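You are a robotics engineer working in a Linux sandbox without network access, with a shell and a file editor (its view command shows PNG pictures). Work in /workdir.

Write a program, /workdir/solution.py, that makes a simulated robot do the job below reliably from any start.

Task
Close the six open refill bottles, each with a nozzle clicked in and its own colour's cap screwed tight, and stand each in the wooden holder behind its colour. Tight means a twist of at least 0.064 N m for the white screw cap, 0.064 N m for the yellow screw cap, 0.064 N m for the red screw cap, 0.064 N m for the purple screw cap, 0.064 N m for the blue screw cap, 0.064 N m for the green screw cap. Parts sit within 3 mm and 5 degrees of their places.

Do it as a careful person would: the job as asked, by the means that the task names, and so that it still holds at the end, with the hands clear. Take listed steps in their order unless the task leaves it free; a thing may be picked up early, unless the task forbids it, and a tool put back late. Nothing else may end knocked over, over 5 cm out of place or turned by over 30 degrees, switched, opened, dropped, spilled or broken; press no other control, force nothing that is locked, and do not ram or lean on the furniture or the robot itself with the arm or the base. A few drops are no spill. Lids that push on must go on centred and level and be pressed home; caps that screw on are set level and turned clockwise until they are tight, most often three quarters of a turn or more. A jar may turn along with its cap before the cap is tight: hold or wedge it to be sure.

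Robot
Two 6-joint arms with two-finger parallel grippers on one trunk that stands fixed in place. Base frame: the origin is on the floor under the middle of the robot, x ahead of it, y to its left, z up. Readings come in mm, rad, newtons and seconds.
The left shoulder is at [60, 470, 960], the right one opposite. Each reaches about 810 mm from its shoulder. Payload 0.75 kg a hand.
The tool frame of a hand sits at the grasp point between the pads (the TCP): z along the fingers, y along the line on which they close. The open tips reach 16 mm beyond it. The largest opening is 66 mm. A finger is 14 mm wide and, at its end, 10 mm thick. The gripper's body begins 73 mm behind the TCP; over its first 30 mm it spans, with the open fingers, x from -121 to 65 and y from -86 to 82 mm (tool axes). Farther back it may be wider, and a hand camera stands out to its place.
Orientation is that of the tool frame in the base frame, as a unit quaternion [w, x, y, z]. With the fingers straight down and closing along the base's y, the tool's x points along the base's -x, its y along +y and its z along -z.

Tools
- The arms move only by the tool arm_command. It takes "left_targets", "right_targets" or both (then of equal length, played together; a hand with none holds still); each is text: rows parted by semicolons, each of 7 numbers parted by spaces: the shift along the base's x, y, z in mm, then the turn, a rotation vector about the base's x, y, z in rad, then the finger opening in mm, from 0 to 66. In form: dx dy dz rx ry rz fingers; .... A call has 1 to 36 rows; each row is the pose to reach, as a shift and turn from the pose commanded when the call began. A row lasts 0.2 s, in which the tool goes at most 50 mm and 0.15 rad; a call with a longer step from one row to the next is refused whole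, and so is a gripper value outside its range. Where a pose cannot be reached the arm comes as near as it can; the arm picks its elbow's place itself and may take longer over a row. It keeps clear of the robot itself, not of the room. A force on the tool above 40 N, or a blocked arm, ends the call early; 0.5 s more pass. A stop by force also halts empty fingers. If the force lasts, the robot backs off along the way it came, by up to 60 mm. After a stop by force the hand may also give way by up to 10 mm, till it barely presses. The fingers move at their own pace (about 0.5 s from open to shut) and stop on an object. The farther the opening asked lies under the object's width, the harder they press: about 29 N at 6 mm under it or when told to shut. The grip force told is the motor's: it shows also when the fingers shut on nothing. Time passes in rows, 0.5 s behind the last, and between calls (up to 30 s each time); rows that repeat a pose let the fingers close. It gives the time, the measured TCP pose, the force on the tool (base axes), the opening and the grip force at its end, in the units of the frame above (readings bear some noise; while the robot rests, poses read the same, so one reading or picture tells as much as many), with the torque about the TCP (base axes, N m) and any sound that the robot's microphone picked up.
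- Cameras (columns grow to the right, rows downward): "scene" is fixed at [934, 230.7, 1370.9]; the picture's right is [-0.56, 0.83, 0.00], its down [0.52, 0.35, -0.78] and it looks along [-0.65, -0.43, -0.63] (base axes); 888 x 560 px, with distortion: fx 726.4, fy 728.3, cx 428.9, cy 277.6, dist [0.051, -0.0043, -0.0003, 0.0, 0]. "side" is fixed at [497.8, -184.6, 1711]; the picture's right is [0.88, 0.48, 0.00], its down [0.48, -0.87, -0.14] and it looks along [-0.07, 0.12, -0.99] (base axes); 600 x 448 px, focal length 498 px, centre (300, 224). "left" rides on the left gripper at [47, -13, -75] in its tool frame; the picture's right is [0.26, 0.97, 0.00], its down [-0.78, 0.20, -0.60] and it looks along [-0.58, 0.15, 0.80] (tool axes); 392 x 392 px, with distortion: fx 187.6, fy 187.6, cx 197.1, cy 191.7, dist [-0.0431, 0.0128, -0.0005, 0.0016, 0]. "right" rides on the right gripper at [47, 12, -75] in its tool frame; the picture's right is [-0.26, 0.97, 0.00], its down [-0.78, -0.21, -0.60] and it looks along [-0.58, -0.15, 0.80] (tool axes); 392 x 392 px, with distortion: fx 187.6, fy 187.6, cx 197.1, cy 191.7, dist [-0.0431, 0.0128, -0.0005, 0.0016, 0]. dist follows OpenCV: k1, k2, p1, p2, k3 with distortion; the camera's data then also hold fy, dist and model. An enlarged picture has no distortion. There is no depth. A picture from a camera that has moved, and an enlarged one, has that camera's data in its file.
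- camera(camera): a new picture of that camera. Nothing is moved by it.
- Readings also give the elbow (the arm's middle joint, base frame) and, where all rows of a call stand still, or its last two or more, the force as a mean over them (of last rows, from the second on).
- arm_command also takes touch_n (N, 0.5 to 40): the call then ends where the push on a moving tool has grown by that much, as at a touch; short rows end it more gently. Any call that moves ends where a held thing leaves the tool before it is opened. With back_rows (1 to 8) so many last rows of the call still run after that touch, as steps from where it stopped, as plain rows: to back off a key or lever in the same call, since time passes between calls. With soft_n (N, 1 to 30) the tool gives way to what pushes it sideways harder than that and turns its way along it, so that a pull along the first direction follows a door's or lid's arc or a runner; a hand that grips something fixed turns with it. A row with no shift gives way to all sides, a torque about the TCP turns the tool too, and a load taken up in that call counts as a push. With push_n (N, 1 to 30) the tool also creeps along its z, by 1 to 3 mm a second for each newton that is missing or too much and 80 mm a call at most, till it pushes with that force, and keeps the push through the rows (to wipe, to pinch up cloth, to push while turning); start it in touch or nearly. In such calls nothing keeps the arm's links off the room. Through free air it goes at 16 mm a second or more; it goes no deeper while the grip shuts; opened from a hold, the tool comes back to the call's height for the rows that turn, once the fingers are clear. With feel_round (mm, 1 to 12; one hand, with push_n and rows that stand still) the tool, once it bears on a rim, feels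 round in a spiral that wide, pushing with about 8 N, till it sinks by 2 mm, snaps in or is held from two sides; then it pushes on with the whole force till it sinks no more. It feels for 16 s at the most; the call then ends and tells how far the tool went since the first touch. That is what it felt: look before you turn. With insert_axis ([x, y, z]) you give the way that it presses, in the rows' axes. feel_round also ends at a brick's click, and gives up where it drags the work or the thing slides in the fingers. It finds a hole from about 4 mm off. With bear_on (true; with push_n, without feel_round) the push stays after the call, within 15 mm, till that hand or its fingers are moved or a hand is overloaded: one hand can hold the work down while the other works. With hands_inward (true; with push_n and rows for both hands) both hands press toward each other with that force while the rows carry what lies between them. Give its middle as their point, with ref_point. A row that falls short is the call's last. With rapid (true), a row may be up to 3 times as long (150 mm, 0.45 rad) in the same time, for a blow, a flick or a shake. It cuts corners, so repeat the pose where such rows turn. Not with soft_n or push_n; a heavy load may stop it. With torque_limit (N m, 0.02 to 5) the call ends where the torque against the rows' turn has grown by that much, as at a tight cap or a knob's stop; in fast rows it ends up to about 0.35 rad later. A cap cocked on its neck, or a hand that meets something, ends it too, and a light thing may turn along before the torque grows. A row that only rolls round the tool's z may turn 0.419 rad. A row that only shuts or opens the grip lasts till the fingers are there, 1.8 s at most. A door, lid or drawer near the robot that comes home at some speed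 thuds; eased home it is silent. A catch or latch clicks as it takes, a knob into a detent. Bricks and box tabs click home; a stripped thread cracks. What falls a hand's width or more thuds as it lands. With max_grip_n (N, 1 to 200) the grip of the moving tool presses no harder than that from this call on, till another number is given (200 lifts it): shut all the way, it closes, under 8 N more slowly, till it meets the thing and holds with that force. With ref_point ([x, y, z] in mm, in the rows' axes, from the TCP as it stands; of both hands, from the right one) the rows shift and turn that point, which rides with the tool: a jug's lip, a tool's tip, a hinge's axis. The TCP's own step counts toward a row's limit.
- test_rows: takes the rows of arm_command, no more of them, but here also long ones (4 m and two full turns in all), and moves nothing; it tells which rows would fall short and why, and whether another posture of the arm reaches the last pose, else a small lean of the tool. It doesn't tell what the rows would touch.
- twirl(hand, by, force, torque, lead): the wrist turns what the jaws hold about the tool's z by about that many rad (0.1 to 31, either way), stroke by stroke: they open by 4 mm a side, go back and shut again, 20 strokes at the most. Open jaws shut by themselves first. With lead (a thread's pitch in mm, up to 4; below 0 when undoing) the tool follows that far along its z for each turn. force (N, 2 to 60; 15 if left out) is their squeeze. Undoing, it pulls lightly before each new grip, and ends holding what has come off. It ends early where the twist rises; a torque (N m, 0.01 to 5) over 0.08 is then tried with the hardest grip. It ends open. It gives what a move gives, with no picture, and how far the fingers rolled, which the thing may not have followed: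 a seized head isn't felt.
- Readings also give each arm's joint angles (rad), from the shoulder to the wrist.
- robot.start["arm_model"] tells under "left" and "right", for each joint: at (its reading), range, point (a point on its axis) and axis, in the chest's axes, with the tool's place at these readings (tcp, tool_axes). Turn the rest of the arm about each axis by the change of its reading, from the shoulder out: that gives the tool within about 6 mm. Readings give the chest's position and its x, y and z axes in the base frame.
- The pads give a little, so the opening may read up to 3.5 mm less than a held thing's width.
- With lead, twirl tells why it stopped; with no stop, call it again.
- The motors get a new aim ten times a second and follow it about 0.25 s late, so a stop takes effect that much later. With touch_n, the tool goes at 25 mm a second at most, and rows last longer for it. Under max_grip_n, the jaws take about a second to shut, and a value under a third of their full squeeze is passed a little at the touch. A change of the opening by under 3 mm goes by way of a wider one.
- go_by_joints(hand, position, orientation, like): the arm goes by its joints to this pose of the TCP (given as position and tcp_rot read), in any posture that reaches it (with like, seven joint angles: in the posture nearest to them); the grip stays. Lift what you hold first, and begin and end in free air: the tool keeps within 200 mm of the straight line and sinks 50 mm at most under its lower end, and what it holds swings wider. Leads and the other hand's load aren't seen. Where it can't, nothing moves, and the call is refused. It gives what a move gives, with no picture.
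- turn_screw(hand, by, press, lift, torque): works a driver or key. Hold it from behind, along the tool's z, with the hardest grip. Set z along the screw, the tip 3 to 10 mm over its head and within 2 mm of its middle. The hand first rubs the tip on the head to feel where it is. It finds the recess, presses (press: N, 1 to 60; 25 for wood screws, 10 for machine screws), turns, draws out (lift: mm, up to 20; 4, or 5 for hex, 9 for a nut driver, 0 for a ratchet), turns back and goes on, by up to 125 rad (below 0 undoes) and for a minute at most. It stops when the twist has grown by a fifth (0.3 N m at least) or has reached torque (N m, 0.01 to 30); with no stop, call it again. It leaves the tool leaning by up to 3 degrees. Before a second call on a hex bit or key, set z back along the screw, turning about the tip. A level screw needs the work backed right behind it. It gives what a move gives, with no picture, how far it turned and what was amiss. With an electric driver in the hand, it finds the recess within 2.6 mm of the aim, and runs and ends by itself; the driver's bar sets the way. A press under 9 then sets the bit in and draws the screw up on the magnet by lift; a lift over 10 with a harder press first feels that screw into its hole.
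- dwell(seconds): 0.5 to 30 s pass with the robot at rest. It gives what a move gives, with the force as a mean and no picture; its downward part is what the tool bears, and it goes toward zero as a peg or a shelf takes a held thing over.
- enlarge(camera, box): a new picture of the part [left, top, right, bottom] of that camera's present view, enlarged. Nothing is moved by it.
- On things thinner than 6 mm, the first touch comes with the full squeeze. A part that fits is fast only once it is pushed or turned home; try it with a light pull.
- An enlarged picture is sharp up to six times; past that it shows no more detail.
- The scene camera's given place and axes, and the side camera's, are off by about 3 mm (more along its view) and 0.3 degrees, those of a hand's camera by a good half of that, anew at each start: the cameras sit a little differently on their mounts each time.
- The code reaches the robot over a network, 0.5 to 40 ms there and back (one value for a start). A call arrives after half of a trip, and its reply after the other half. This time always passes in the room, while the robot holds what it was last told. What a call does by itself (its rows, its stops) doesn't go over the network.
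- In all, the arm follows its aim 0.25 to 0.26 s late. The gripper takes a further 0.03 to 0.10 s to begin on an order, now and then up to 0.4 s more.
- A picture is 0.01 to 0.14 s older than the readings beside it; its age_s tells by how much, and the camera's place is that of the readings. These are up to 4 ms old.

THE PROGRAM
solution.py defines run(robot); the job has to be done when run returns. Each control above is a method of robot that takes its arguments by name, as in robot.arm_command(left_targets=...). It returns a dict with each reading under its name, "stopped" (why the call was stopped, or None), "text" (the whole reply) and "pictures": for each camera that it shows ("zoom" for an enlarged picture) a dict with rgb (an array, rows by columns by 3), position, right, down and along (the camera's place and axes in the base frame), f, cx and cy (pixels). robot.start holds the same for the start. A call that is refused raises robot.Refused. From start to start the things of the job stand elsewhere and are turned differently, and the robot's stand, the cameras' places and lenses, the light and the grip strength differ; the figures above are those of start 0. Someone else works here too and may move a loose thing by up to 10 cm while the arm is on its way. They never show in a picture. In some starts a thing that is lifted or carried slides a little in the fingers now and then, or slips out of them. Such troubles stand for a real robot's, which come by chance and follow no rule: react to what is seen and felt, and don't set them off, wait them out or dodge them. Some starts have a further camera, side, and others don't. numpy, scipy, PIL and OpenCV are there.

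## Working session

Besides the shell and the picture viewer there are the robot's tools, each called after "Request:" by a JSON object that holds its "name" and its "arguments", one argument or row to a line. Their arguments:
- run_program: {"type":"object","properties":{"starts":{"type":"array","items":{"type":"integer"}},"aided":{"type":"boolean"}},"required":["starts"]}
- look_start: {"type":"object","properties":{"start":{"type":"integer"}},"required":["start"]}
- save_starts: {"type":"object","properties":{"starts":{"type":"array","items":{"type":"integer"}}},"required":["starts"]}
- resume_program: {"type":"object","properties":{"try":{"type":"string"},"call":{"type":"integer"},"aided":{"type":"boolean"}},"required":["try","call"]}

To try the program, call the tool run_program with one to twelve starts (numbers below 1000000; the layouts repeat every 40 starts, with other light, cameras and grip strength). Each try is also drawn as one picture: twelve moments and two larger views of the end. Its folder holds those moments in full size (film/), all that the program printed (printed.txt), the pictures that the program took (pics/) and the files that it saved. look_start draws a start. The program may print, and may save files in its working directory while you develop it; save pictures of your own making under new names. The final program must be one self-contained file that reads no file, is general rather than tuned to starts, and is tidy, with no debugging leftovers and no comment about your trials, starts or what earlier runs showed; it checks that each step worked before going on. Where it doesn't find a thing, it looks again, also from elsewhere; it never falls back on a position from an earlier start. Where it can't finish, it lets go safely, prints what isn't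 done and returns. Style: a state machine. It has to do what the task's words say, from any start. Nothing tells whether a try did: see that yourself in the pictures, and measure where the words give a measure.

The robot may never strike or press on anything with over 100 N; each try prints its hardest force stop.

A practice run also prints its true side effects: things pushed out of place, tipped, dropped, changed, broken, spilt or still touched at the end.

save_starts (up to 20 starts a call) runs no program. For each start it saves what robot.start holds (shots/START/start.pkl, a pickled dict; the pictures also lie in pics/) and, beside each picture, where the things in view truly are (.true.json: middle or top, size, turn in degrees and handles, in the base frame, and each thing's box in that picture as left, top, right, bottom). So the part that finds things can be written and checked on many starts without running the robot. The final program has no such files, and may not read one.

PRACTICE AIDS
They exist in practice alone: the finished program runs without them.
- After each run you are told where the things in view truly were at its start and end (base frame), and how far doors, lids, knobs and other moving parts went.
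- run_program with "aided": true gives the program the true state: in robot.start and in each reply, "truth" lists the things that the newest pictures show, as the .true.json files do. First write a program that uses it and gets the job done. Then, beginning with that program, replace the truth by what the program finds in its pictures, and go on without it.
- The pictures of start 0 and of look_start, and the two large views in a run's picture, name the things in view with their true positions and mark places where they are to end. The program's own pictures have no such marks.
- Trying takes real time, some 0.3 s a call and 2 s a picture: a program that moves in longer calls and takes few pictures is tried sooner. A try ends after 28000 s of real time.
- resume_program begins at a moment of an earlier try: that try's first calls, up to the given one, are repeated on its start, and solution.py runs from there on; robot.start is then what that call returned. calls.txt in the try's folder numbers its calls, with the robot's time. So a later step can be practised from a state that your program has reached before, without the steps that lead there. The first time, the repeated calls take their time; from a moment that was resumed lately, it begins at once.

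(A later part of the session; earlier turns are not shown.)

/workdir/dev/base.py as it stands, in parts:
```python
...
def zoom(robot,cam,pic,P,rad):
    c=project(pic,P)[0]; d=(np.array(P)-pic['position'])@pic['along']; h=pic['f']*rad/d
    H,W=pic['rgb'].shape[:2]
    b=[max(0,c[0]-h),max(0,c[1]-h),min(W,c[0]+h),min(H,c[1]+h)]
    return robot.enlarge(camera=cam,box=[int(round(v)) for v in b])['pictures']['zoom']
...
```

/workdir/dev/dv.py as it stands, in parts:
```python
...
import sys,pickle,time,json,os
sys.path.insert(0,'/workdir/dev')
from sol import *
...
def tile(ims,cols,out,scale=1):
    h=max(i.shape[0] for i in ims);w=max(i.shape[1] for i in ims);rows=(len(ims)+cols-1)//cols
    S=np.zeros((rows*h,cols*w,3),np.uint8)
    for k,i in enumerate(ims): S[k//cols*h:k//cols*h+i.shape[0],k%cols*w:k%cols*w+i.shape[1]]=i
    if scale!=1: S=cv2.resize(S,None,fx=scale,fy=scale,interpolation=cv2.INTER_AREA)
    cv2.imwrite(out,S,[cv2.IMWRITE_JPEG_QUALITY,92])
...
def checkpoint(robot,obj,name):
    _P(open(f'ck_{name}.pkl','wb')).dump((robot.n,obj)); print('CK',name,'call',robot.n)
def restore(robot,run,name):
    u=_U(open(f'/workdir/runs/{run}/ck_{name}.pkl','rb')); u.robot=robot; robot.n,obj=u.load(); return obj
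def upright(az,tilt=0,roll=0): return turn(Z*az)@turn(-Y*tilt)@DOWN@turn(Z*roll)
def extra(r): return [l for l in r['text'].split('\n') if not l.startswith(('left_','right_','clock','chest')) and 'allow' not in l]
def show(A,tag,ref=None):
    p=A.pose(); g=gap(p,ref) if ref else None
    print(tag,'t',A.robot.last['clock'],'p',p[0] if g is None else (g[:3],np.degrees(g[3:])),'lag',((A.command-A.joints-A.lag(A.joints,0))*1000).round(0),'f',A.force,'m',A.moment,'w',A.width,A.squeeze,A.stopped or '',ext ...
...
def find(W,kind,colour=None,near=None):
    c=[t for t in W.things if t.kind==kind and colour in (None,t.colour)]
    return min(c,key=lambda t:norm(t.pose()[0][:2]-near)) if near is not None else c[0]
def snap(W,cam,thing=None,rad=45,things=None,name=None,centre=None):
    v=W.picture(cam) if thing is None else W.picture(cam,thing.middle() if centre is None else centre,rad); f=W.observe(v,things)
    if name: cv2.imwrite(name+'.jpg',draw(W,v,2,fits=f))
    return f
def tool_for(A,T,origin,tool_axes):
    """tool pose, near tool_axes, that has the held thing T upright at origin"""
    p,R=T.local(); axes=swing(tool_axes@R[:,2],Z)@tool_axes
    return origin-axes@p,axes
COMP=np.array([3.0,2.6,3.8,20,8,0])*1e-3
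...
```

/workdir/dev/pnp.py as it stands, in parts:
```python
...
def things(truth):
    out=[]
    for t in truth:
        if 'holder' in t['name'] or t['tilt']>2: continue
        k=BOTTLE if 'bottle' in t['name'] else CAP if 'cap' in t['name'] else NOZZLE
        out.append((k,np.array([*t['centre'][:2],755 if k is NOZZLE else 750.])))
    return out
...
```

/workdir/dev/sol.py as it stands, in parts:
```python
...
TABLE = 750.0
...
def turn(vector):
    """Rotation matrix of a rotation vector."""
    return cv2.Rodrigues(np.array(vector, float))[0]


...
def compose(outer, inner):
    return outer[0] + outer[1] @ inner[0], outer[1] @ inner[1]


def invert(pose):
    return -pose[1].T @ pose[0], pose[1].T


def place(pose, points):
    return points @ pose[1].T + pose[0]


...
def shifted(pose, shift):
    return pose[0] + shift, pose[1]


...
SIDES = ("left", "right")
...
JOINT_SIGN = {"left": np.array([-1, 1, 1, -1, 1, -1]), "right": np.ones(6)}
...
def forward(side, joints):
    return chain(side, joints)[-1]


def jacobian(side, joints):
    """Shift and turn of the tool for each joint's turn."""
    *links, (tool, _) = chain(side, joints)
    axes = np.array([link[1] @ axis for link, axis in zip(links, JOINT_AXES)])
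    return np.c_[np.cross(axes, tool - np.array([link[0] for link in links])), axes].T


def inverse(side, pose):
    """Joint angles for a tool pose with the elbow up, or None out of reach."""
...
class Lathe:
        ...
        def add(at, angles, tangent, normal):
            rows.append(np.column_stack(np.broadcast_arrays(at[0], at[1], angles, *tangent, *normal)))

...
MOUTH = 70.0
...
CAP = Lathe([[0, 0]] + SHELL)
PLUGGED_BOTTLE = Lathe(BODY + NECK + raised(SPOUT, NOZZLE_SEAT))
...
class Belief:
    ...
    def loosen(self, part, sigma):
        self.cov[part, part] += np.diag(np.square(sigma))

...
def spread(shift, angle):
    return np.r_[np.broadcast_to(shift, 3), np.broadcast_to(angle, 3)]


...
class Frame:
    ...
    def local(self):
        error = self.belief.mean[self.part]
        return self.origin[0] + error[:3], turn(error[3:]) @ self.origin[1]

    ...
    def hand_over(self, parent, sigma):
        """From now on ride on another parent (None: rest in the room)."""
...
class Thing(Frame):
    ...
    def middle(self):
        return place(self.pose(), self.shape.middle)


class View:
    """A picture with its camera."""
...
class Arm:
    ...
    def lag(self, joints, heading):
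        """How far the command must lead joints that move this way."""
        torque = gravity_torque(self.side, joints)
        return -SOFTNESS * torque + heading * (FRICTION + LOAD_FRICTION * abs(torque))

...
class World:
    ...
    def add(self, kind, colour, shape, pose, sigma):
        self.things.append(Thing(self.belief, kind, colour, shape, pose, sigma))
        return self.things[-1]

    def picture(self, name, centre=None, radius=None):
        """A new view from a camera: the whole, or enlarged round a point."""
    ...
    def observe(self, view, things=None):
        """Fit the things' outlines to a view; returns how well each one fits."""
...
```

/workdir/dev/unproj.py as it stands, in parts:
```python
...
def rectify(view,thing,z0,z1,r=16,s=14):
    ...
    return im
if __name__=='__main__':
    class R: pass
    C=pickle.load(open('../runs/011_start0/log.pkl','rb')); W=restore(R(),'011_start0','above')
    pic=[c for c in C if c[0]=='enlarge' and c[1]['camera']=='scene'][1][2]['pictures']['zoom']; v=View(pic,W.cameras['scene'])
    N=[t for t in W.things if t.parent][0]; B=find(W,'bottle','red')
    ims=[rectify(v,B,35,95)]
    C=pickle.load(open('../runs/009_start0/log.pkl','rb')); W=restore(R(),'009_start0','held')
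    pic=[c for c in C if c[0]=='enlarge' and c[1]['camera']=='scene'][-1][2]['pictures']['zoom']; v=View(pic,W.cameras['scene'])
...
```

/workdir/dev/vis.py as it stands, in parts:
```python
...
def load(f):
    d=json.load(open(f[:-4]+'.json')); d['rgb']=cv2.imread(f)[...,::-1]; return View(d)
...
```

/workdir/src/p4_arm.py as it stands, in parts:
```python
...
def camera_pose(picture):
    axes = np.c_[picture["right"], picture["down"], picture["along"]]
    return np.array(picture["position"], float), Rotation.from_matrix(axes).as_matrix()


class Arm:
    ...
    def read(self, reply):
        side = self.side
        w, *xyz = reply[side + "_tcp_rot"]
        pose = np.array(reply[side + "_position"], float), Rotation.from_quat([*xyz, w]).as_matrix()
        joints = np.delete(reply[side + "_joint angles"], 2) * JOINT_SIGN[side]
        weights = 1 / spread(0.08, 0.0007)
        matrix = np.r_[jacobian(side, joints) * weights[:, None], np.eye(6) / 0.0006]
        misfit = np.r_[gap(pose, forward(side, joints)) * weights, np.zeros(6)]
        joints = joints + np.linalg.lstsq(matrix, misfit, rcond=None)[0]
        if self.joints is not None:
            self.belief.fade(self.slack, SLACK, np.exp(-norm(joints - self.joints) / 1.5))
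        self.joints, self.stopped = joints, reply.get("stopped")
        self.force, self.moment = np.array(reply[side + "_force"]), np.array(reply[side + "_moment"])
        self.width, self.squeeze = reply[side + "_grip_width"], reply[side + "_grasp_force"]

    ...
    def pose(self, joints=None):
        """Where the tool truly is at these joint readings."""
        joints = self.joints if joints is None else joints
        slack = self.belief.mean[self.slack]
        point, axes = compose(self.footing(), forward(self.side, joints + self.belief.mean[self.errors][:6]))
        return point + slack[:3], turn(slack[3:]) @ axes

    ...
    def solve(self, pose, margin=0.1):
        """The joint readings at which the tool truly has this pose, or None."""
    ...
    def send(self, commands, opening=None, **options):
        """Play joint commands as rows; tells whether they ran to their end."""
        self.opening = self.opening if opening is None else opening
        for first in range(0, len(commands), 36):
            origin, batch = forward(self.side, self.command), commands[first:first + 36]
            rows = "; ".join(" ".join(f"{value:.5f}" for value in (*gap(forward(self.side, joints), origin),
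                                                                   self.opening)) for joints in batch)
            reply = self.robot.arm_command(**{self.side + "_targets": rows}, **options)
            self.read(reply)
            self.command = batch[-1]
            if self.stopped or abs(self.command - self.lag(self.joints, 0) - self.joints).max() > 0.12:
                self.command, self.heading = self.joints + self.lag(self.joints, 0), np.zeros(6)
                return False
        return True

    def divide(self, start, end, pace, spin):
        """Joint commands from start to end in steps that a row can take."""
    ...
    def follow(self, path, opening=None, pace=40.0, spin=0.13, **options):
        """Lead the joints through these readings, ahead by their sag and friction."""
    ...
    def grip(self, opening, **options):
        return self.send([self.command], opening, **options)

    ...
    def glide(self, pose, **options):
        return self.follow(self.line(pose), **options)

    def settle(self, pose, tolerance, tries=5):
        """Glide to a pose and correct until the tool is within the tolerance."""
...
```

View /workdir/view/a.jpg

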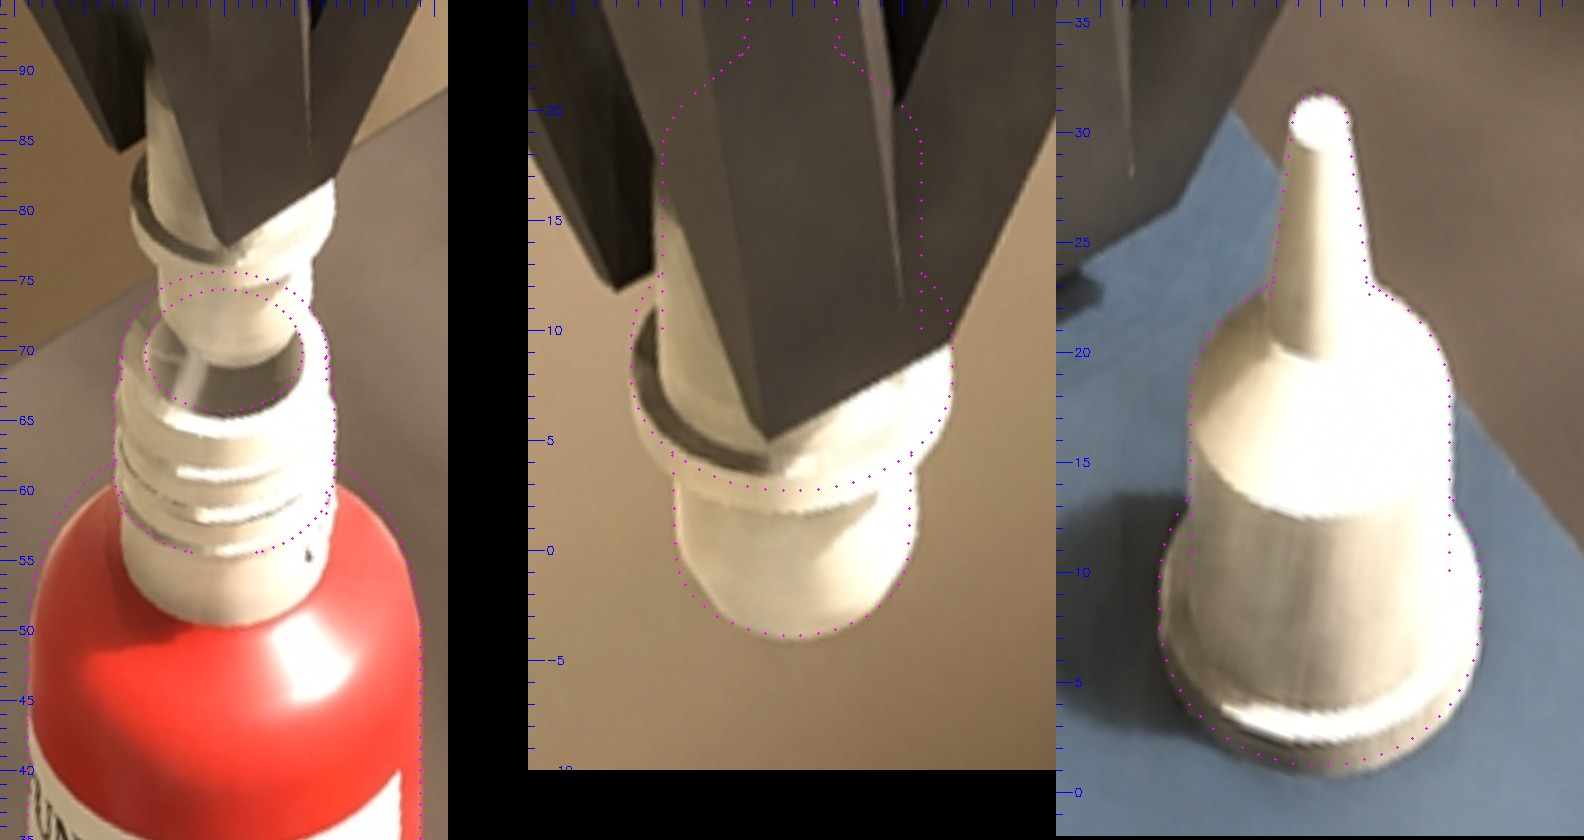

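```bash
cd /workdir; cat >> dev/dv.py <<'EOF'
def hybrid(A,C,centre,force,droll,rows=1,dz=0,gain=0.6):
    J=jacobian(A.side,A.joints); p,R=C.pose(); e=(centre-p)*[1,1,0]*gain
    tilt=np.cross(R[:,2],Z)*0.3
    d=np.linalg.solve(J,np.r_[e+Z*dz,tilt])+COMP*(J[:3].T@(Z*-(force-A.force[2])*0.8))/1000
    d[5]=droll
    return A.send(A.divide(A.command,A.command+d,40,0.14))
EOF
cat > solution.py <<'EOF'
import sys; sys.path.insert(0,'/workdir/dev')
from dv import *
@harness
def run(robot):
    W=restore(robot,'009_start0','held'); A=W.arms['right']; L=W.arms['left']
    N=[t for t in W.things if t.parent][0]; B=find(W,'bottle','blue'); R=upright(0)
    C=W.add('cap','blue',CAP,(np.array([440,-103,TABLE]),np.eye(3)),spread([1,1,0],0))
    home=L.joints
    for p,tilt,roll in (([440,150,950],0.3,0),([460,150,920],0.3,1.3),([450,170,910],0.3,-1.0),([470,120,880],0.7,0)):
        az=np.arctan2(p[1]-470,p[0]-60); T=(np.array(p,float),upright(az,tilt,roll))
        L.follow([L.solve(T)]); snap(W,'left')
    def side(T,d,dz,az=None,tilt=0.95):
        c=T.middle(); az=np.arctan2(c[1]-470,c[0]-60) if az is None else az; M=upright(az,tilt)
        eye=c-np.array([np.cos(az),np.sin(az),0])*d+Z*dz
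        P=(eye-M@L.mount[0],M); L.follow([L.solve(shifted(P,Z*60))]); L.glide(P); snap(W,'left')
        for k in (1.15,0.6):
            v=W.picture('left',T.middle()+(Z*T.shape.top*.25 if k<1 else 0),T.shape.extent*k); W.observe(v,[T])
            pickle.dump((robot.calls[-1][2]['pictures']['zoom'],(v.eye,v.axes),T.pose()),open(f'side_{T.kind}_{k}.pkl','wb'))
        L.glide(shifted(P,Z*80))
    side(find(W,'bottle','yellow'),130,15); side(find(W,'cap','red'),130,30,az=-1.2,tilt=0.85)
    A.follow([A.solve((np.array([480,-150,915.]),upright(0.6,0,0.6)))]); side(N,130,0)
    L.follow([home])
    at=lambda z:tool_for(A,N,B.pose()[0]+Z*(MOUTH+z),R)
    A.follow([A.solve(at(35))]); snap(W,'right'); snap(W,'right',B,35,centre=B.pose()[0]+Z*60)
    A.glide(at(12)); A.settle(at(3),0.6); show(A,'3',at(3))
    checkpoint(robot,W,'above')
    c=B.pose()[0]
    def rep(C): print('q5 %.2f'%A.joints[5],'lag',((A.command-A.joints-A.lag(A.joints,0))*1000).round(),'at',C.pose()[0]-c,'f',A.force,'m',A.moment,A.width,A.stopped or '',extra(robot.last) or '')
    A.glide(at(-1));rep(N)
    for f in (4,6,8,10,12,14,14): hybrid(A,N,c,f,0,dz=-0.7); rep(N)
    hybrid(A,N,c,0,0);rep(N)
    T=A.pose();A.grip(24); A.heading*=0; A.glide(shifted(T,Z*60)); W.things.remove(N); B.shape=PLUGGED_BOTTLE
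    at=lambda z:(C.pose()[0]+Z*z,upright(0.7))
    A.follow([A.solve(at(130))],opening=44); snap(W,'right'); A.glide(at(60)); snap(W,'right',C,35)
    A.glide(at(30)); A.settle(at(20),0.6); show(A,'grasp',at(20))
    A.grip(0); C.hand_over(A,spread(1,0.02)); snap(W,'right',C,30)
    A.glide(shifted(A.pose(),Z*130)); snap(W,'right',C,30); print(C.local())
    R=upright(0.5,0,-2.5)
    at=lambda z:tool_for(A,C,B.pose()[0]+Z*z,R)
    W.belief.loosen(B.part,spread([1,1,0],0))
    A.follow([A.solve(at(125))]); snap(W,'right'); snap(W,'right',B,45,centre=B.pose()[0]+Z*80)
    A.glide(at(100)); A.settle(at(76),0.6); show(A,'76',at(76))
    checkpoint(robot,W,'capabove'); c=B.pose()[0]
    for z in (71,68,65,62,59,56):
        A.glide(at(z)); rep(C)
        if A.force[2]>4: break
    checkpoint(robot,W,'capon')
    while A.joints[5]<2.6:
        hybrid(A,C,c,8,0.4);rep(C); W.picture('scene',c+Z*55,55)
    checkpoint(robot,W,'stroke')
EOF
```

```text
(no output)
```

Request:
{"name": "resume_program", "arguments": {
  "try": "009_start0",
  "call": 36,
  "aided": true
}}

```text
start 0: the program crashed; ended at 49 s after 6 calls; force stops 0; side effects: rb red nozzle is still touched; picture: runs/014_start0/film.png
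truly, at the start (base frame, mm): wooden bottle holder middle [582.0, -60.0, 762.0], turned -92.0 degrees; white refill bottle middle [497.0, -163.0, 785.0], turned -93.0 degrees; yellow refill bottle middle [502.0, 71.0, 785.0], turned -84.0 degrees; red refill bottle middle [476.0, -318.0, 785.0], turned 101.0 degrees; purple refill bottle middle [496.0, -60.0, 785.0], turned -61.0 degrees; blue refill bottle middle [498.0, -242.0, 785.0], turned -79.0 degrees; green refill bottle middle [513.0, -115.0, 785.0], turned -66.0 degrees; dropper nozzle middle [553.0, -274.0, 770.0], turned -90.0 degrees; white screw cap middle [409.0, -42.0, 770.0], turned -102.0 degrees; dropper nozzle middle [553.0, -308.0, 770.0], turned -90.0 degrees; yellow screw cap middle [451.0, -249.0, 770.0], turned -81.0 degrees; dropper nozzle middle [553.0, -342.0, 770.0], turned -90.0 degrees; red screw cap middle [497.0, 5.0, 770.0], turned -166.0 degrees; dropper nozzle middle [587.0, -274.0, 770.0], turned -90.0 degrees; purple screw cap middle [401.0, -325.0, 770.0], turned -96.0 degrees; dropper nozzle middle [587.0, -308.0, 770.0], turned -90.0 degrees
truly, at the end (base frame, mm): wooden bottle holder middle [582.0, -60.0, 762.0], turned -92.0 degrees; white refill bottle middle [497.0, -163.0, 785.0], turned -93.0 degrees; yellow refill bottle middle [502.0, 71.0, 785.0], turned -84.0 degrees; red refill bottle middle [476.0, -318.0, 785.0], turned 101.0 degrees; purple refill bottle middle [496.0, -60.0, 785.0], turned -61.0 degrees; blue refill bottle middle [498.0, -242.0, 785.0], turned -79.0 degrees; green refill bottle middle [513.0, -115.0, 785.0], turned -66.0 degrees; dropper nozzle middle [552.0, -275.0, 770.0], turned -90.0 degrees; white screw cap middle [409.0, -42.0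, 770.0], turned -102.0 degrees; dropper nozzle middle [552.0, -309.0, 770.0], turned -91.0 degrees; yellow screw cap middle [451.0, -249.0, 770.0], turned -81.0 degrees; dropper nozzle middle [553.0, -342.0, 871.0], turned -90.0 degrees; red screw cap middle [497.0, 5.0, 770.0], turned -166.0 degrees; dropper nozzle middle [586.0, -275.0, 770.0], turned -90.0 degrees; purple screw cap middle [401.0, -325.0, 770.0], turned -96.0 degrees; dropper nozzle middle [586.0, -309.0, 770.0], turned -91.0 degrees
Traceback (most recent call last):
  File "/workdir/dev/dv.py", line 62, in run
    try: main(robot)
         ~~~~^^^^^^^
  File "solution.py", line 11, in run
    L.follow([L.solve(T)]); snap(W,'left')
    ~~~~~~~~^^^^^^^^^^^^^^
  File "/workdir/dev/sol.py", line 613, in follow
    change = joints - last
             ~~~~~~~^~~~~~
TypeError: unsupported operand type(s) for -: 'NoneType' and 'float'
```

```bash
cd /workdir/runs/014_start0; head -22 printed.txt; python3 - <<'EOF'
import sys; sys.path.insert(0,'/workdir/dev')
from dv import *; import glob
F=sorted(glob.glob('pics/*zoom.png'))[-13:]
tile([cv2.imread(f)[:,330:570] for f in F],7,'../../view/b.jpg',0.75)
EOF
```

```text
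Traceback (most recent call last):
  File "/workdir/dev/dv.py", line 62, in run
    try: main(robot)
         ~~~~^^^^^^^
  File "solution.py", line 11, in run
    L.follow([L.solve(T)]); snap(W,'left')
    ~~~~~~~~^^^^^^^^^^^^^^
  File "/workdir/dev/sol.py", line 613, in follow
    change = joints - last
             ~~~~~~~^~~~~~
TypeError: unsupported operand type(s) for -: 'NoneType' and 'float'
```

View /workdir/view/b.jpg

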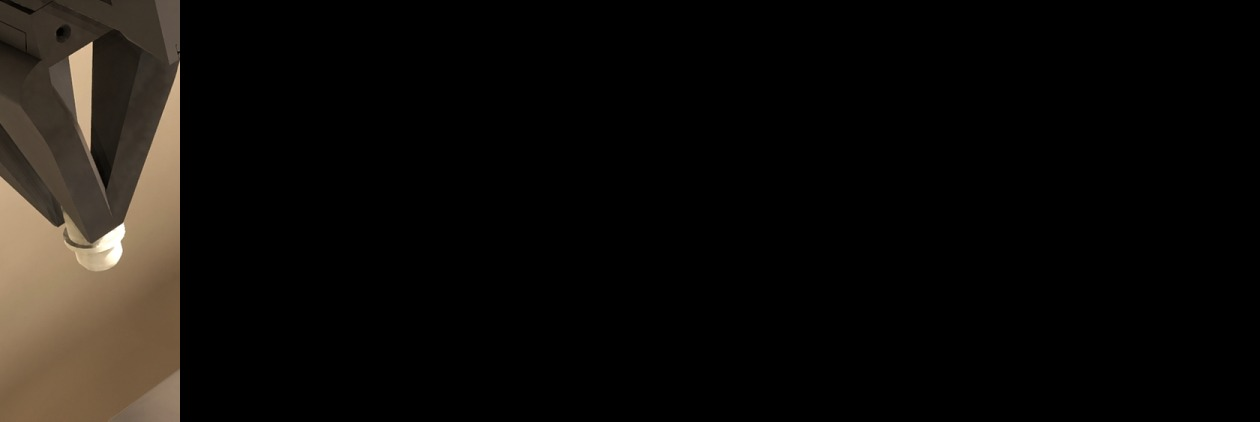

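```bash
cd /workdir; cat > dev/dry.py <<'EOF'
"""python3 dry.py [run call]: runs solution.py on an ideal robot that sees nothing"""
from dv import *
import runpy,copy
class Dry:
    class Refused(Exception): pass
    def __init__(s,start):
        s.start=start; s.q={k:np.delete(start[k+'_joint angles'],2)*JOINT_SIGN[k] for k in SIDES}; s.w={k:66 for k in SIDES}; s.t=0
        s.s0=pickle.load(open('/workdir/shots/0/start.pkl','rb'))
        s.mount={k:compose(invert(forward(k,np.delete(s.s0[k+'_joint angles'],2)*JOINT_SIGN[k])),camera_pose(s.s0['pictures'][k])) for k in SIDES}
    def reply(s):
        r=dict(stopped=None,text='',clock=s.t)
        for k in SIDES:
            p,R=forward(k,s.q[k]); x=Rotation.from_matrix(R).as_quat()
            r.update({k+'_position':p,k+'_tcp_rot':[x[3],*x[:3]],k+'_force':[0,0,0],k+'_moment':[0,0,0],k+'_grip_width':s.w[k],k+'_grasp_force':0,k+'_joint angles':np.insert(s.q[k]*JOINT_SIGN[k],2,0)})
        return r
    def arm_command(s,**kw):
        for k in SIDES:
            if k+'_targets' in kw:
                rows=np.array([r.split() for r in kw[k+'_targets'].split(';')],float); p,R=forward(k,s.q[k])
                q=inverse(k,(p+rows[-1,:3],turn(rows[-1,3:6])@R)); s.q[k]=q if q is not None else s.q[k]; s.w[k]=rows[-1,6]; s.t+=0.2*len(rows)+0.5
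        return s.reply()
    def camera(s,camera):
        pic=dict(s.s0['pictures'][camera]); pic['rgb']=pic['rgb']*0
        if camera in SIDES:
            p,R=compose(forward(camera,s.q[camera]),s.mount[camera]); pic.update(position=p,right=R[:,0],down=R[:,1],along=R[:,2])
        return dict(pictures={camera:pic})
    def enlarge(s,camera,box): return dict(pictures=dict(zoom=s.camera(camera)['pictures'][camera]))
    def dwell(s,seconds): return s.reply()
if __name__=='__main__':
    start=pickle.load(open('/workdir/runs/009_start0/log.pkl','rb'))[0][2]
    if len(sys.argv)>1:
        C=[c for c in pickle.load(open(f'/workdir/runs/{sys.argv[1]}/log.pkl','rb')) if c[0]!='note']
        n=int(sys.argv[2]) if len(sys.argv)>2 else len(C)
        start=[c[2] for c in C[:n+1] if 'clock' in c[2]][-1]
    os.makedirs('/tmp/dry',exist_ok=True); os.chdir('/tmp/dry'); runpy.run_path('/workdir/solution.py')['run'](Dry(start)); print('DRY OK')
EOF
sed -i 's/(\[470,120,880\],0.7,0)/([480,100,880],0.5,0)/; s/az=None,tilt=0.95/az=None,tilt=0.62/; s/130,15); side(find(W,.cap.,.red.),130,30,az=-1.2,tilt=0.85)/130,28); side(find(W,"cap","red"),130,42,az=-0.8,tilt=0.62)/' solution.py; cd dev; python3 dry.py 009_start0 2>&1 | tail -5 | cut -c1-200
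```

```text
    return self.follow(self.line(pose), **options)
                       ~~~~~~~~~^^^^^^
  File "/workdir/dev/sol.py", line 634, in line
    raise Trouble(f"the {self.side} arm cannot reach that far")
sol.Trouble: the left arm cannot reach that far
```

```bash
cd /workdir; sed -i 's/az=None,tilt=0.62/az=None,tilt=0.4/; s/130,28); side(find(W,"cap","red"),130,42,az=-0.8,tilt=0.62)/130,40); L.grip(44); side(find(W,"cap","red"),130,54,az=-0.3,tilt=0.4); L.grip(66)/; s/side(N,130,0)/side(N,130,0,tilt=0.6)/' solution.py; cd dev; python3 dry.py 009_start0 2>&1 | tail -5 | cut -c1-200
```

```text
q5 1.92 lag [-10.  14. -25.  29.  47. -21.] at [ -6.54  -4.44 -17.3 ] f [0 0 0] m [0 0 0] 0.0  ['']
q5 2.32 lag [-10.   7. -11.  30.  29. -22.] at [ -7.11  -3.79 -22.34] f [0 0 0] m [0 0 0] 0.0  ['']
q5 2.72 lag [ -9.  -0.   3.  26.  12. -20.] at [ -7.37  -2.96 -27.34] f [0 0 0] m [0 0 0] 0.0  ['']
CK stroke call 141
DRY OK
```

Request:
{"name": "resume_program", "arguments": {
  "try": "009_start0",
  "call": 36,
  "aided": true
}}

```text
start 0: the program crashed; ended at 68 s after 28 calls; force stops 0; side effects: rb red nozzle is still touched; picture: runs/015_start0/film.png
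truly, at the start (base frame, mm): wooden bottle holder middle [582.0, -60.0, 762.0], turned -92.0 degrees; white refill bottle middle [497.0, -163.0, 785.0], turned -93.0 degrees; yellow refill bottle middle [502.0, 71.0, 785.0], turned -84.0 degrees; red refill bottle middle [476.0, -318.0, 785.0], turned 101.0 degrees; purple refill bottle middle [496.0, -60.0, 785.0], turned -61.0 degrees; blue refill bottle middle [498.0, -242.0, 785.0], turned -79.0 degrees; green refill bottle middle [513.0, -115.0, 785.0], turned -66.0 degrees; dropper nozzle middle [553.0, -274.0, 770.0], turned -90.0 degrees; white screw cap middle [409.0, -42.0, 770.0], turned -102.0 degrees; dropper nozzle middle [553.0, -308.0, 770.0], turned -90.0 degrees; yellow screw cap middle [451.0, -249.0, 770.0], turned -81.0 degrees; dropper nozzle middle [553.0, -342.0, 770.0], turned -90.0 degrees; red screw cap middle [497.0, 5.0, 770.0], turned -166.0 degrees; dropper nozzle middle [587.0, -274.0, 770.0], turned -90.0 degrees; purple screw cap middle [401.0, -325.0, 770.0], turned -96.0 degrees; dropper nozzle middle [587.0, -308.0, 770.0], turned -90.0 degrees
truly, at the end (base frame, mm): wooden bottle holder middle [582.0, -60.0, 762.0], turned -92.0 degrees; white refill bottle middle [497.0, -163.0, 785.0], turned -93.0 degrees; yellow refill bottle middle [502.0, 71.0, 785.0], turned -84.0 degrees; red refill bottle middle [476.0, -318.0, 785.0], turned 101.0 degrees; purple refill bottle middle [496.0, -60.0, 785.0], turned -61.0 degrees; blue refill bottle middle [498.0, -242.0, 785.0], turned -79.0 degrees; green refill bottle middle [513.0, -115.0, 785.0], turned -66.0 degrees; dropper nozzle middle [552.0, -275.0, 770.0], turned -90.0 degrees; white screw cap middle [409.0, -42.0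, 770.0], turned -102.0 degrees; dropper nozzle middle [552.0, -309.0, 770.0], turned -91.0 degrees; yellow screw cap middle [451.0, -249.0, 770.0], turned -81.0 degrees; dropper nozzle middle [485.0, -160.0, 903.0], turned -92.0 degrees; red screw cap middle [497.0, 5.0, 770.0], turned -166.0 degrees; dropper nozzle middle [586.0, -275.0, 770.0], turned -90.0 degrees; purple screw cap middle [401.0, -325.0, 770.0], turned -96.0 degrees; dropper nozzle middle [586.0, -309.0, 770.0], turned -91.0 degrees
Traceback (most recent call last):
  File "/workdir/dev/dv.py", line 62, in run
    try: main(robot)
         ~~~~^^^^^^^
  File "solution.py", line 21, in run
    A.follow([A.solve((np.array([480,-150,915.]),upright(0.6,0,0.6)))]); side(N,130,0,tilt=0.6)
                                                                         ~~~~^^^^^^^^^^^^^^^^^^
  File "solution.py", line 19, in side
    L.glide(shifted(P,Z*80))
    ~~~~~~~^^^^^^^^^^^^^^^^^
  File "/workdir/dev/sol.py", line 638, in glide
    return self.follow(self.line(pose), **options)
                       ~~~~~~~~~^^^^^^
  File "/workdir/dev/sol.py", line 634, in line
    raise Trouble(f"the {self.side} arm cannot reach that far")
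sol.Trouble: the left arm cannot reach that far
```

```bash
cd /workdir/runs/015_start0; head -22 printed.txt; python3 - <<'EOF'
import sys; sys.path.insert(0,'/workdir/dev')
from dv import *; import glob
F=sorted(glob.glob('pics/*zoom.png'))[-13:]
tile([cv2.imread(f)[:,330:570] for f in F],7,'../../view/b.jpg',0.75)
EOF
```

```text
Traceback (most recent call last):
  File "/workdir/dev/dv.py", line 62, in run
    try: main(robot)
         ~~~~^^^^^^^
  File "solution.py", line 21, in run
    A.follow([A.solve((np.array([480,-150,915.]),upright(0.6,0,0.6)))]); side(N,130,0,tilt=0.6)
                                                                         ~~~~^^^^^^^^^^^^^^^^^^
  File "solution.py", line 19, in side
    L.glide(shifted(P,Z*80))
    ~~~~~~~^^^^^^^^^^^^^^^^^
  File "/workdir/dev/sol.py", line 638, in glide
    return self.follow(self.line(pose), **options)
                       ~~~~~~~~~^^^^^^
  File "/workdir/dev/sol.py", line 634, in line
    raise Trouble(f"the {self.side} arm cannot reach that far")
sol.Trouble: the left arm cannot reach that far
```

View /workdir/view/b.jpg

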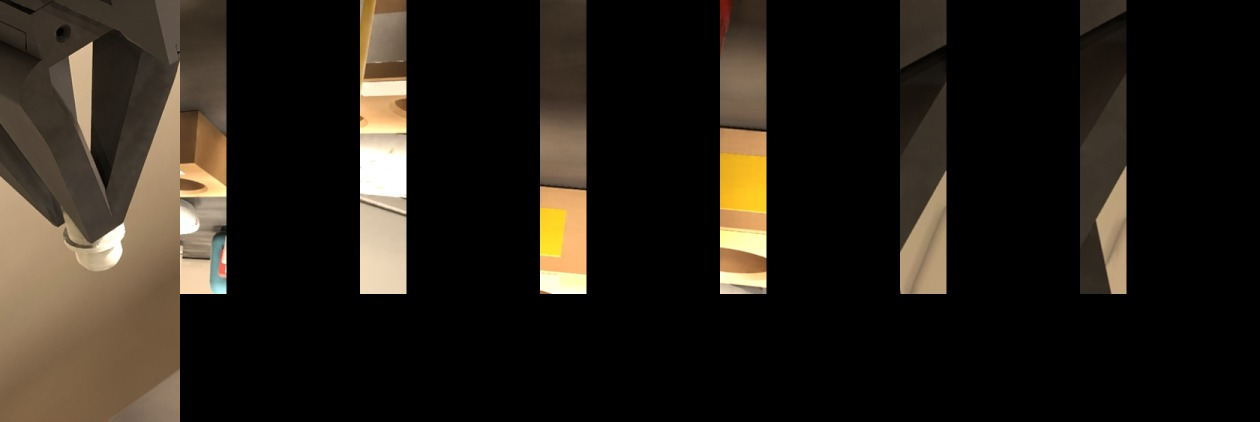

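```bash
cd /workdir; python3 - <<'EOF'
s=open('solution.py').read()
a=s.index('    home=L.joints');b=s.index('    at=lambda z:tool_for(A,N')
open('solution.py','w').write(s[:a]+s[b:])
EOF
cd dev; cat > side1.py <<'EOF'
from unproj import *
class F:
    def __init__(s,p,shape=None): s.p=p; s.shape=shape
    def pose(s): return s.p
    def middle(s): return place(s.p,s.shape.middle)
    def slope(s): return np.zeros((6,1))
def get(n,shape):
    pic,cam,pose=pickle.load(open(f'../runs/015_start0/side_{n}.pkl','rb')); return View(pic,F(cam)),F(pose,shape)
if __name__=='__main__':
    tile([rectify(*get('bottle_1.15',BOTTLE),-6,30,16,14),rectify(*get('bottle_0.6',BOTTLE),42,74,16,20),rectify(*get('cap_1.15',CAP),-8,44,16,14),rectify(*get('nozzle_1.15',NOZZLE),-3,33,10,20)],4,'../view/a.jpg',0.75)
EOF
python3 side1.py
```

```text
(no output)
```

View /workdir/view/a.jpg

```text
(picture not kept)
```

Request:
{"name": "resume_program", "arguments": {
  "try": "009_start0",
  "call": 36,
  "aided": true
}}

```text
start 0: the program ran to its end; ended at 91 s after 68 calls; force stops 0; side effects: rb blue cap is still touched; picture: runs/016_start0/film.png
truly, at the start (base frame, mm): wooden bottle holder middle [582.0, -60.0, 762.0], turned -92.0 degrees; white refill bottle middle [497.0, -163.0, 785.0], turned -93.0 degrees; yellow refill bottle middle [502.0, 71.0, 785.0], turned -84.0 degrees; red refill bottle middle [476.0, -318.0, 785.0], turned 101.0 degrees; purple refill bottle middle [496.0, -60.0, 785.0], turned -61.0 degrees; blue refill bottle middle [498.0, -242.0, 785.0], turned -79.0 degrees; green refill bottle middle [513.0, -115.0, 785.0], turned -66.0 degrees; dropper nozzle middle [553.0, -274.0, 770.0], turned -90.0 degrees;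 white screw cap middle [409.0, -42.0, 770.0], turned -102.0 degrees; dropper nozzle middle [553.0, -308.0, 770.0], turned -90.0 degrees; yellow screw cap middle [451.0, -249.0, 770.0], turned -81.0 degrees; dropper nozzle middle [553.0, -342.0, 770.0], turned -90.0 degrees; red screw cap middle [497.0, 5.0, 770.0], turned -166.0 degrees; dropper nozzle middle [587.0, -274.0, 770.0], turned -90.0 degrees; purple screw cap middle [401.0, -325.0, 770.0], turned -96.0 degrees; dropper nozzle middle [587.0, -308.0, 770.0], turned -90.0 degrees
truly, at the end (base frame, mm): wooden bottle holder middle [582.0, -60.0, 762.0], turned -92.0 degrees; white refill bottle middle [497.0, -163.0, 785.0], turned -93.0 degrees; yellow refill bottle middle [502.0, 71.0, 785.0], turned -84.0 degrees; red refill bottle middle [476.0, -318.0, 785.0], turned 101.0 degrees; purple refill bottle middle [496.0, -60.0, 785.0], turned -61.0 degrees; blue refill bottle middle [499.0, -239.0, 785.0], turned -108.0 degrees; green refill bottle middle [513.0, -115.0, 785.0], turned -66.0 degrees; dropper nozzle middle [552.0, -275.0, 770.0], turned -90.0 degrees; white screw cap middle [409.0, -42.0, 770.0], turned -102.0 degrees; dropper nozzle middle [552.0, -309.0, 770.0], turned -91.0 degrees; yellow screw cap middle [451.0, -249.0, 770.0], turned -81.0 degrees; red screw cap middle [497.0, 5.0, 770.0], turned -166.0 degrees; dropper nozzle middle [586.0, -275.0, 770.0], turned -90.0 degrees; purple screw cap middle [401.0, -325.0, 770.0], turned -96.0 degrees; dropper nozzle middle [586.0, -309.0, 770.0], turned -91.0 degrees; blue screw cap middle [499.0, -239.0, 830.0], turned 133.0 degrees
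. ] m [-0.01  0.08  0.  ] 10.7  
q5 0.45 lag [-4. 30. 14. -2.  3. -7.] at [-0.76 -0.73 63.29] f [ 1.9  1.1 11. ] m [ 0.04  0.01 -0.05] 10.7  ['heard: snap']
q5 0.45 lag [-4. 35. 15. -2.  3. -7.] at [-0.61 -0.31 62.86] f [-0.5  0.6 16.2] m [ 0.12 -0.08  0.02] 10.7  
q5 0.45 lag [-4. 18.  2. -1.  2. -7.] at [-0.78 -0.34 62.81] f [-2.7 -1.8  2.6] m [ 0.08 -0.12  0.01] 10.7  
grasp t 60.7 p (array([0.14, 0.04, 0.13]), array([-0.07, -0.08, -0.23])) lag [ -4. -27.  23.   2. -12.  -5.] f [ 2.7  2.3 -2. ] m [ 0.05 -0.04  0.  ] w 43.6 0.0  
(array([ 0.72, -1.27, 20.49]), array([[-0.77, -0.64, -0.  ],
       [-0.64,  0.77, -0.  ],
       [ 0.  ,  0.  , -1.  ]]))
76 t 73.6 p (array([-0.04,  0.37,  0.53]), array([ 0.07, -0.  , -0.24])) lag [-4. 17. -2.  2. 15.  1.] f [0.  0.5 0.8] m [ 0.01 -0.05  0.01] w 24.4 29.0  
CK capabove call 76
q5 -2.53 lag [-4. 13.  4. -2. -0. -4.] at [-0.17 -0.4  70.56] f [-0.9  0.3  1.9] m [-0.03  0.05 -0.03] 24.4  
q5 -2.53 lag [-4. 13. 12.  2. -2. -3.] at [ 1.82  1.55 70.43] f [0.5 0.3 5.5] m [0.02 0.05 0.  ] 24.4  
CK capon call 78
q5 -2.13 lag [-7. 13.  4.  3.  5. -2.] at [-1.29 -0.   66.24] f [-0.7  0.3  2.1] m [ 0.    0.04 -0.04] 24.4  
q5 -1.73 lag [-6. 14.  3.  3.  7.  3.] at [-2.36 -1.83 62.07] f [0.4 1.  4.3] m [0.   0.07 0.01] 24.4  
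q5 -1.33 lag [-6. 21. -1.  5.  7.  3.] at [-2.39 -2.4  61.79] f [-1.5 -0.5  4.5] m [ 0.07 -0.13  0.03] 24.4  
q5 -0.93 lag [-4. 23.  5.  4. -2.  3.] at [-2.09 -2.58 61.63] f [-2.7 -1.2  8.3] m [ 0.08 -0.18  0.02] 24.4  
q5 -0.53 lag [-2. 23.  4.  3. -4.  0.] at [-1.45 -2.61 61.22] f [-3.7 -1.6 10.3] m [-0.07  0.21  0.03] 24.4  
q5 -0.14 lag [-1. 20.  3.  4. -6.  5.] at [-1.1  -1.81 61.14] f [-4.4 -3.   6.9] m [-0.1   0.03  0.07] 24.4  
q5 0.27 lag [ 2. 19.  5.  2. -8.  3.] at [-0.6  -1.3  60.85] f [-3.9 -2.6  8.3] m [-0.1   0.1   0.04] 24.4  
q5 0.67 lag [ 2. 19.  5.  3. -6. -1.] at [-0.26 -0.17 60.88] f [-1.4 -1.7  7. ] m [-0.1   0.14  0.03] 24.4  
q5 1.06 lag [ 2. 18.  9.  1. -6. 10.] at [ 0.23  0.97 60.54] f [ 0.3 -0.7  8.5] m [-0.15  0.14  0.03] 24.4  
q5 1.46 lag [ 3. 15. 13. -3. -3.  9.] at [ 1.07  2.36 60.42] f [-0.7  0.3  6.6] m [-0.08  0.13  0.05] 24.4  
q5 1.86 lag [-0. 17. 10. -2.  5.  6.] at [ 0.78  2.86 60.18] f [ 1.7  0.5 11.8] m [-0.05  0.1   0.02] 24.4  
q5 2.26 lag [-2. 11. 11. -5.  4.  7.] at [ 0.79  3.09 60.16] f [ 0.6 -0.2  5.4] m [ 0.01 -0.11  0.03] 24.4  
q5 2.67 lag [-4. 12. 16. -5.  5.  4.] at [ 1.02  3.27 59.9 ] f [2.3 1.  7. ] m [ 0.12 -0.13 -0.02] 24.4  
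CK stroke call 104
```

```bash
cd /workdir/runs/016_start0; head -22 printed.txt; python3 - <<'EOF'
import sys; sys.path.insert(0,'/workdir/dev')
from dv import *; import glob
F=sorted(glob.glob('pics/*zoom.png'))[-13:]
tile([cv2.imread(f)[:,330:570] for f in F],7,'../../view/b.jpg',0.7)
EOF
```

```text
3 t 45.4 p (array([-0.24, -0.27, -0.75]), array([-0.34,  0.1 , -0.11])) lag [-0.  9. -2.  7. -7. -9.] f [-3.  -1.3 -0.7] m [-0.01  0.03 -0.02] w 10.7 29.1  
CK above call 44
q5 0.45 lag [-4. 12.  6.  1. -0. -6.] at [ 1.74  2.23 70.99] f [1.2 0.7 1. ] m [-0.05  0.03  0.01] 10.7  
q5 0.45 lag [-5. 13. 13. -0. -1. -6.] at [ 1.28  1.89 70.28] f [2.6 0.9 4.1] m [-0.01  0.03  0.  ] 10.7  
q5 0.45 lag [-5. 14. 11. -2.  2. -6.] at [-0.16  0.75 68.4 ] f [1.8 1.  6. ] m [-0.04  0.06  0.  ] 10.7  
q5 0.45 lag [-4. 18. 12. -4. -1. -6.] at [-0.72 -0.05 68.12] f [-0.2  0.4  6. ] m [ 0.06 -0.06 -0.05] 10.7  
q5 0.45 lag [-4. 22. 12. -1. -1. -7.] at [-0.65 -0.91 66.83] f [-1.3  0.4  8.9] m [0.05 0.03 0.02] 10.7  
q5 0.45 lag [-4. 24. 12. -2.  3. -7.] at [-0.39 -0.46 64.54] f [0.9 1.7 8. ] m [-0.01  0.08  0.  ] 10.7  
q5 0.45 lag [-4. 30. 14. -2.  3. -7.] at [-0.76 -0.73 63.29] f [ 1.9  1.1 11. ] m [ 0.04  0.01 -0.05] 10.7  ['heard: snap']
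q5 0.45 lag [-4. 35. 15. -2.  3. -7.] at [-0.61 -0.31 62.86] f [-0.5  0.6 16.2] m [ 0.12 -0.08  0.02] 10.7  
q5 0.45 lag [-4. 18.  2. -1.  2. -7.] at [-0.78 -0.34 62.81] f [-2.7 -1.8  2.6] m [ 0.08 -0.12  0.01] 10.7  
grasp t 60.7 p (array([0.14, 0.04, 0.13]), array([-0.07, -0.08, -0.23])) lag [ -4. -27.  23.   2. -12.  -5.] f [ 2.7  2.3 -2. ] m [ 0.05 -0.04  0.  ] w 43.6 0.0  
(array([ 0.72, -1.27, 20.49]), array([[-0.77, -0.64, -0.  ],
       [-0.64,  0.77, -0.  ],
       [ 0.  ,  0.  , -1.  ]]))
76 t 73.6 p (array([-0.04,  0.37,  0.53]), array([ 0.07, -0.  , -0.24])) lag [-4. 17. -2.  2. 15.  1.] f [0.  0.5 0.8] m [ 0.01 -0.05  0.01] w 24.4 29.0  
CK capabove call 76
q5 -2.53 lag [-4. 13.  4. -2. -0. -4.] at [-0.17 -0.4  70.56] f [-0.9  0.3  1.9] m [-0.03  0.05 -0.03] 24.4  
q5 -2.53 lag [-4. 13. 12.  2. -2. -3.] at [ 1.82  1.55 70.43] f [0.5 0.3 5.5] m [0.02 0.05 0.  ] 24.4  
CK capon call 78
q5 -2.13 lag [-7. 13.  4.  3.  5. -2.] at [-1.29 -0.   66.24] f [-0.7  0.3  2.1] m [ 0.    0.04 -0.04] 24.4  
q5 -1.73 lag [-6. 14.  3.  3.  7.  3.] at [-2.36 -1.83 62.07] f [0.4 1.  4.3] m [0.   0.07 0.01] 24.4  
```

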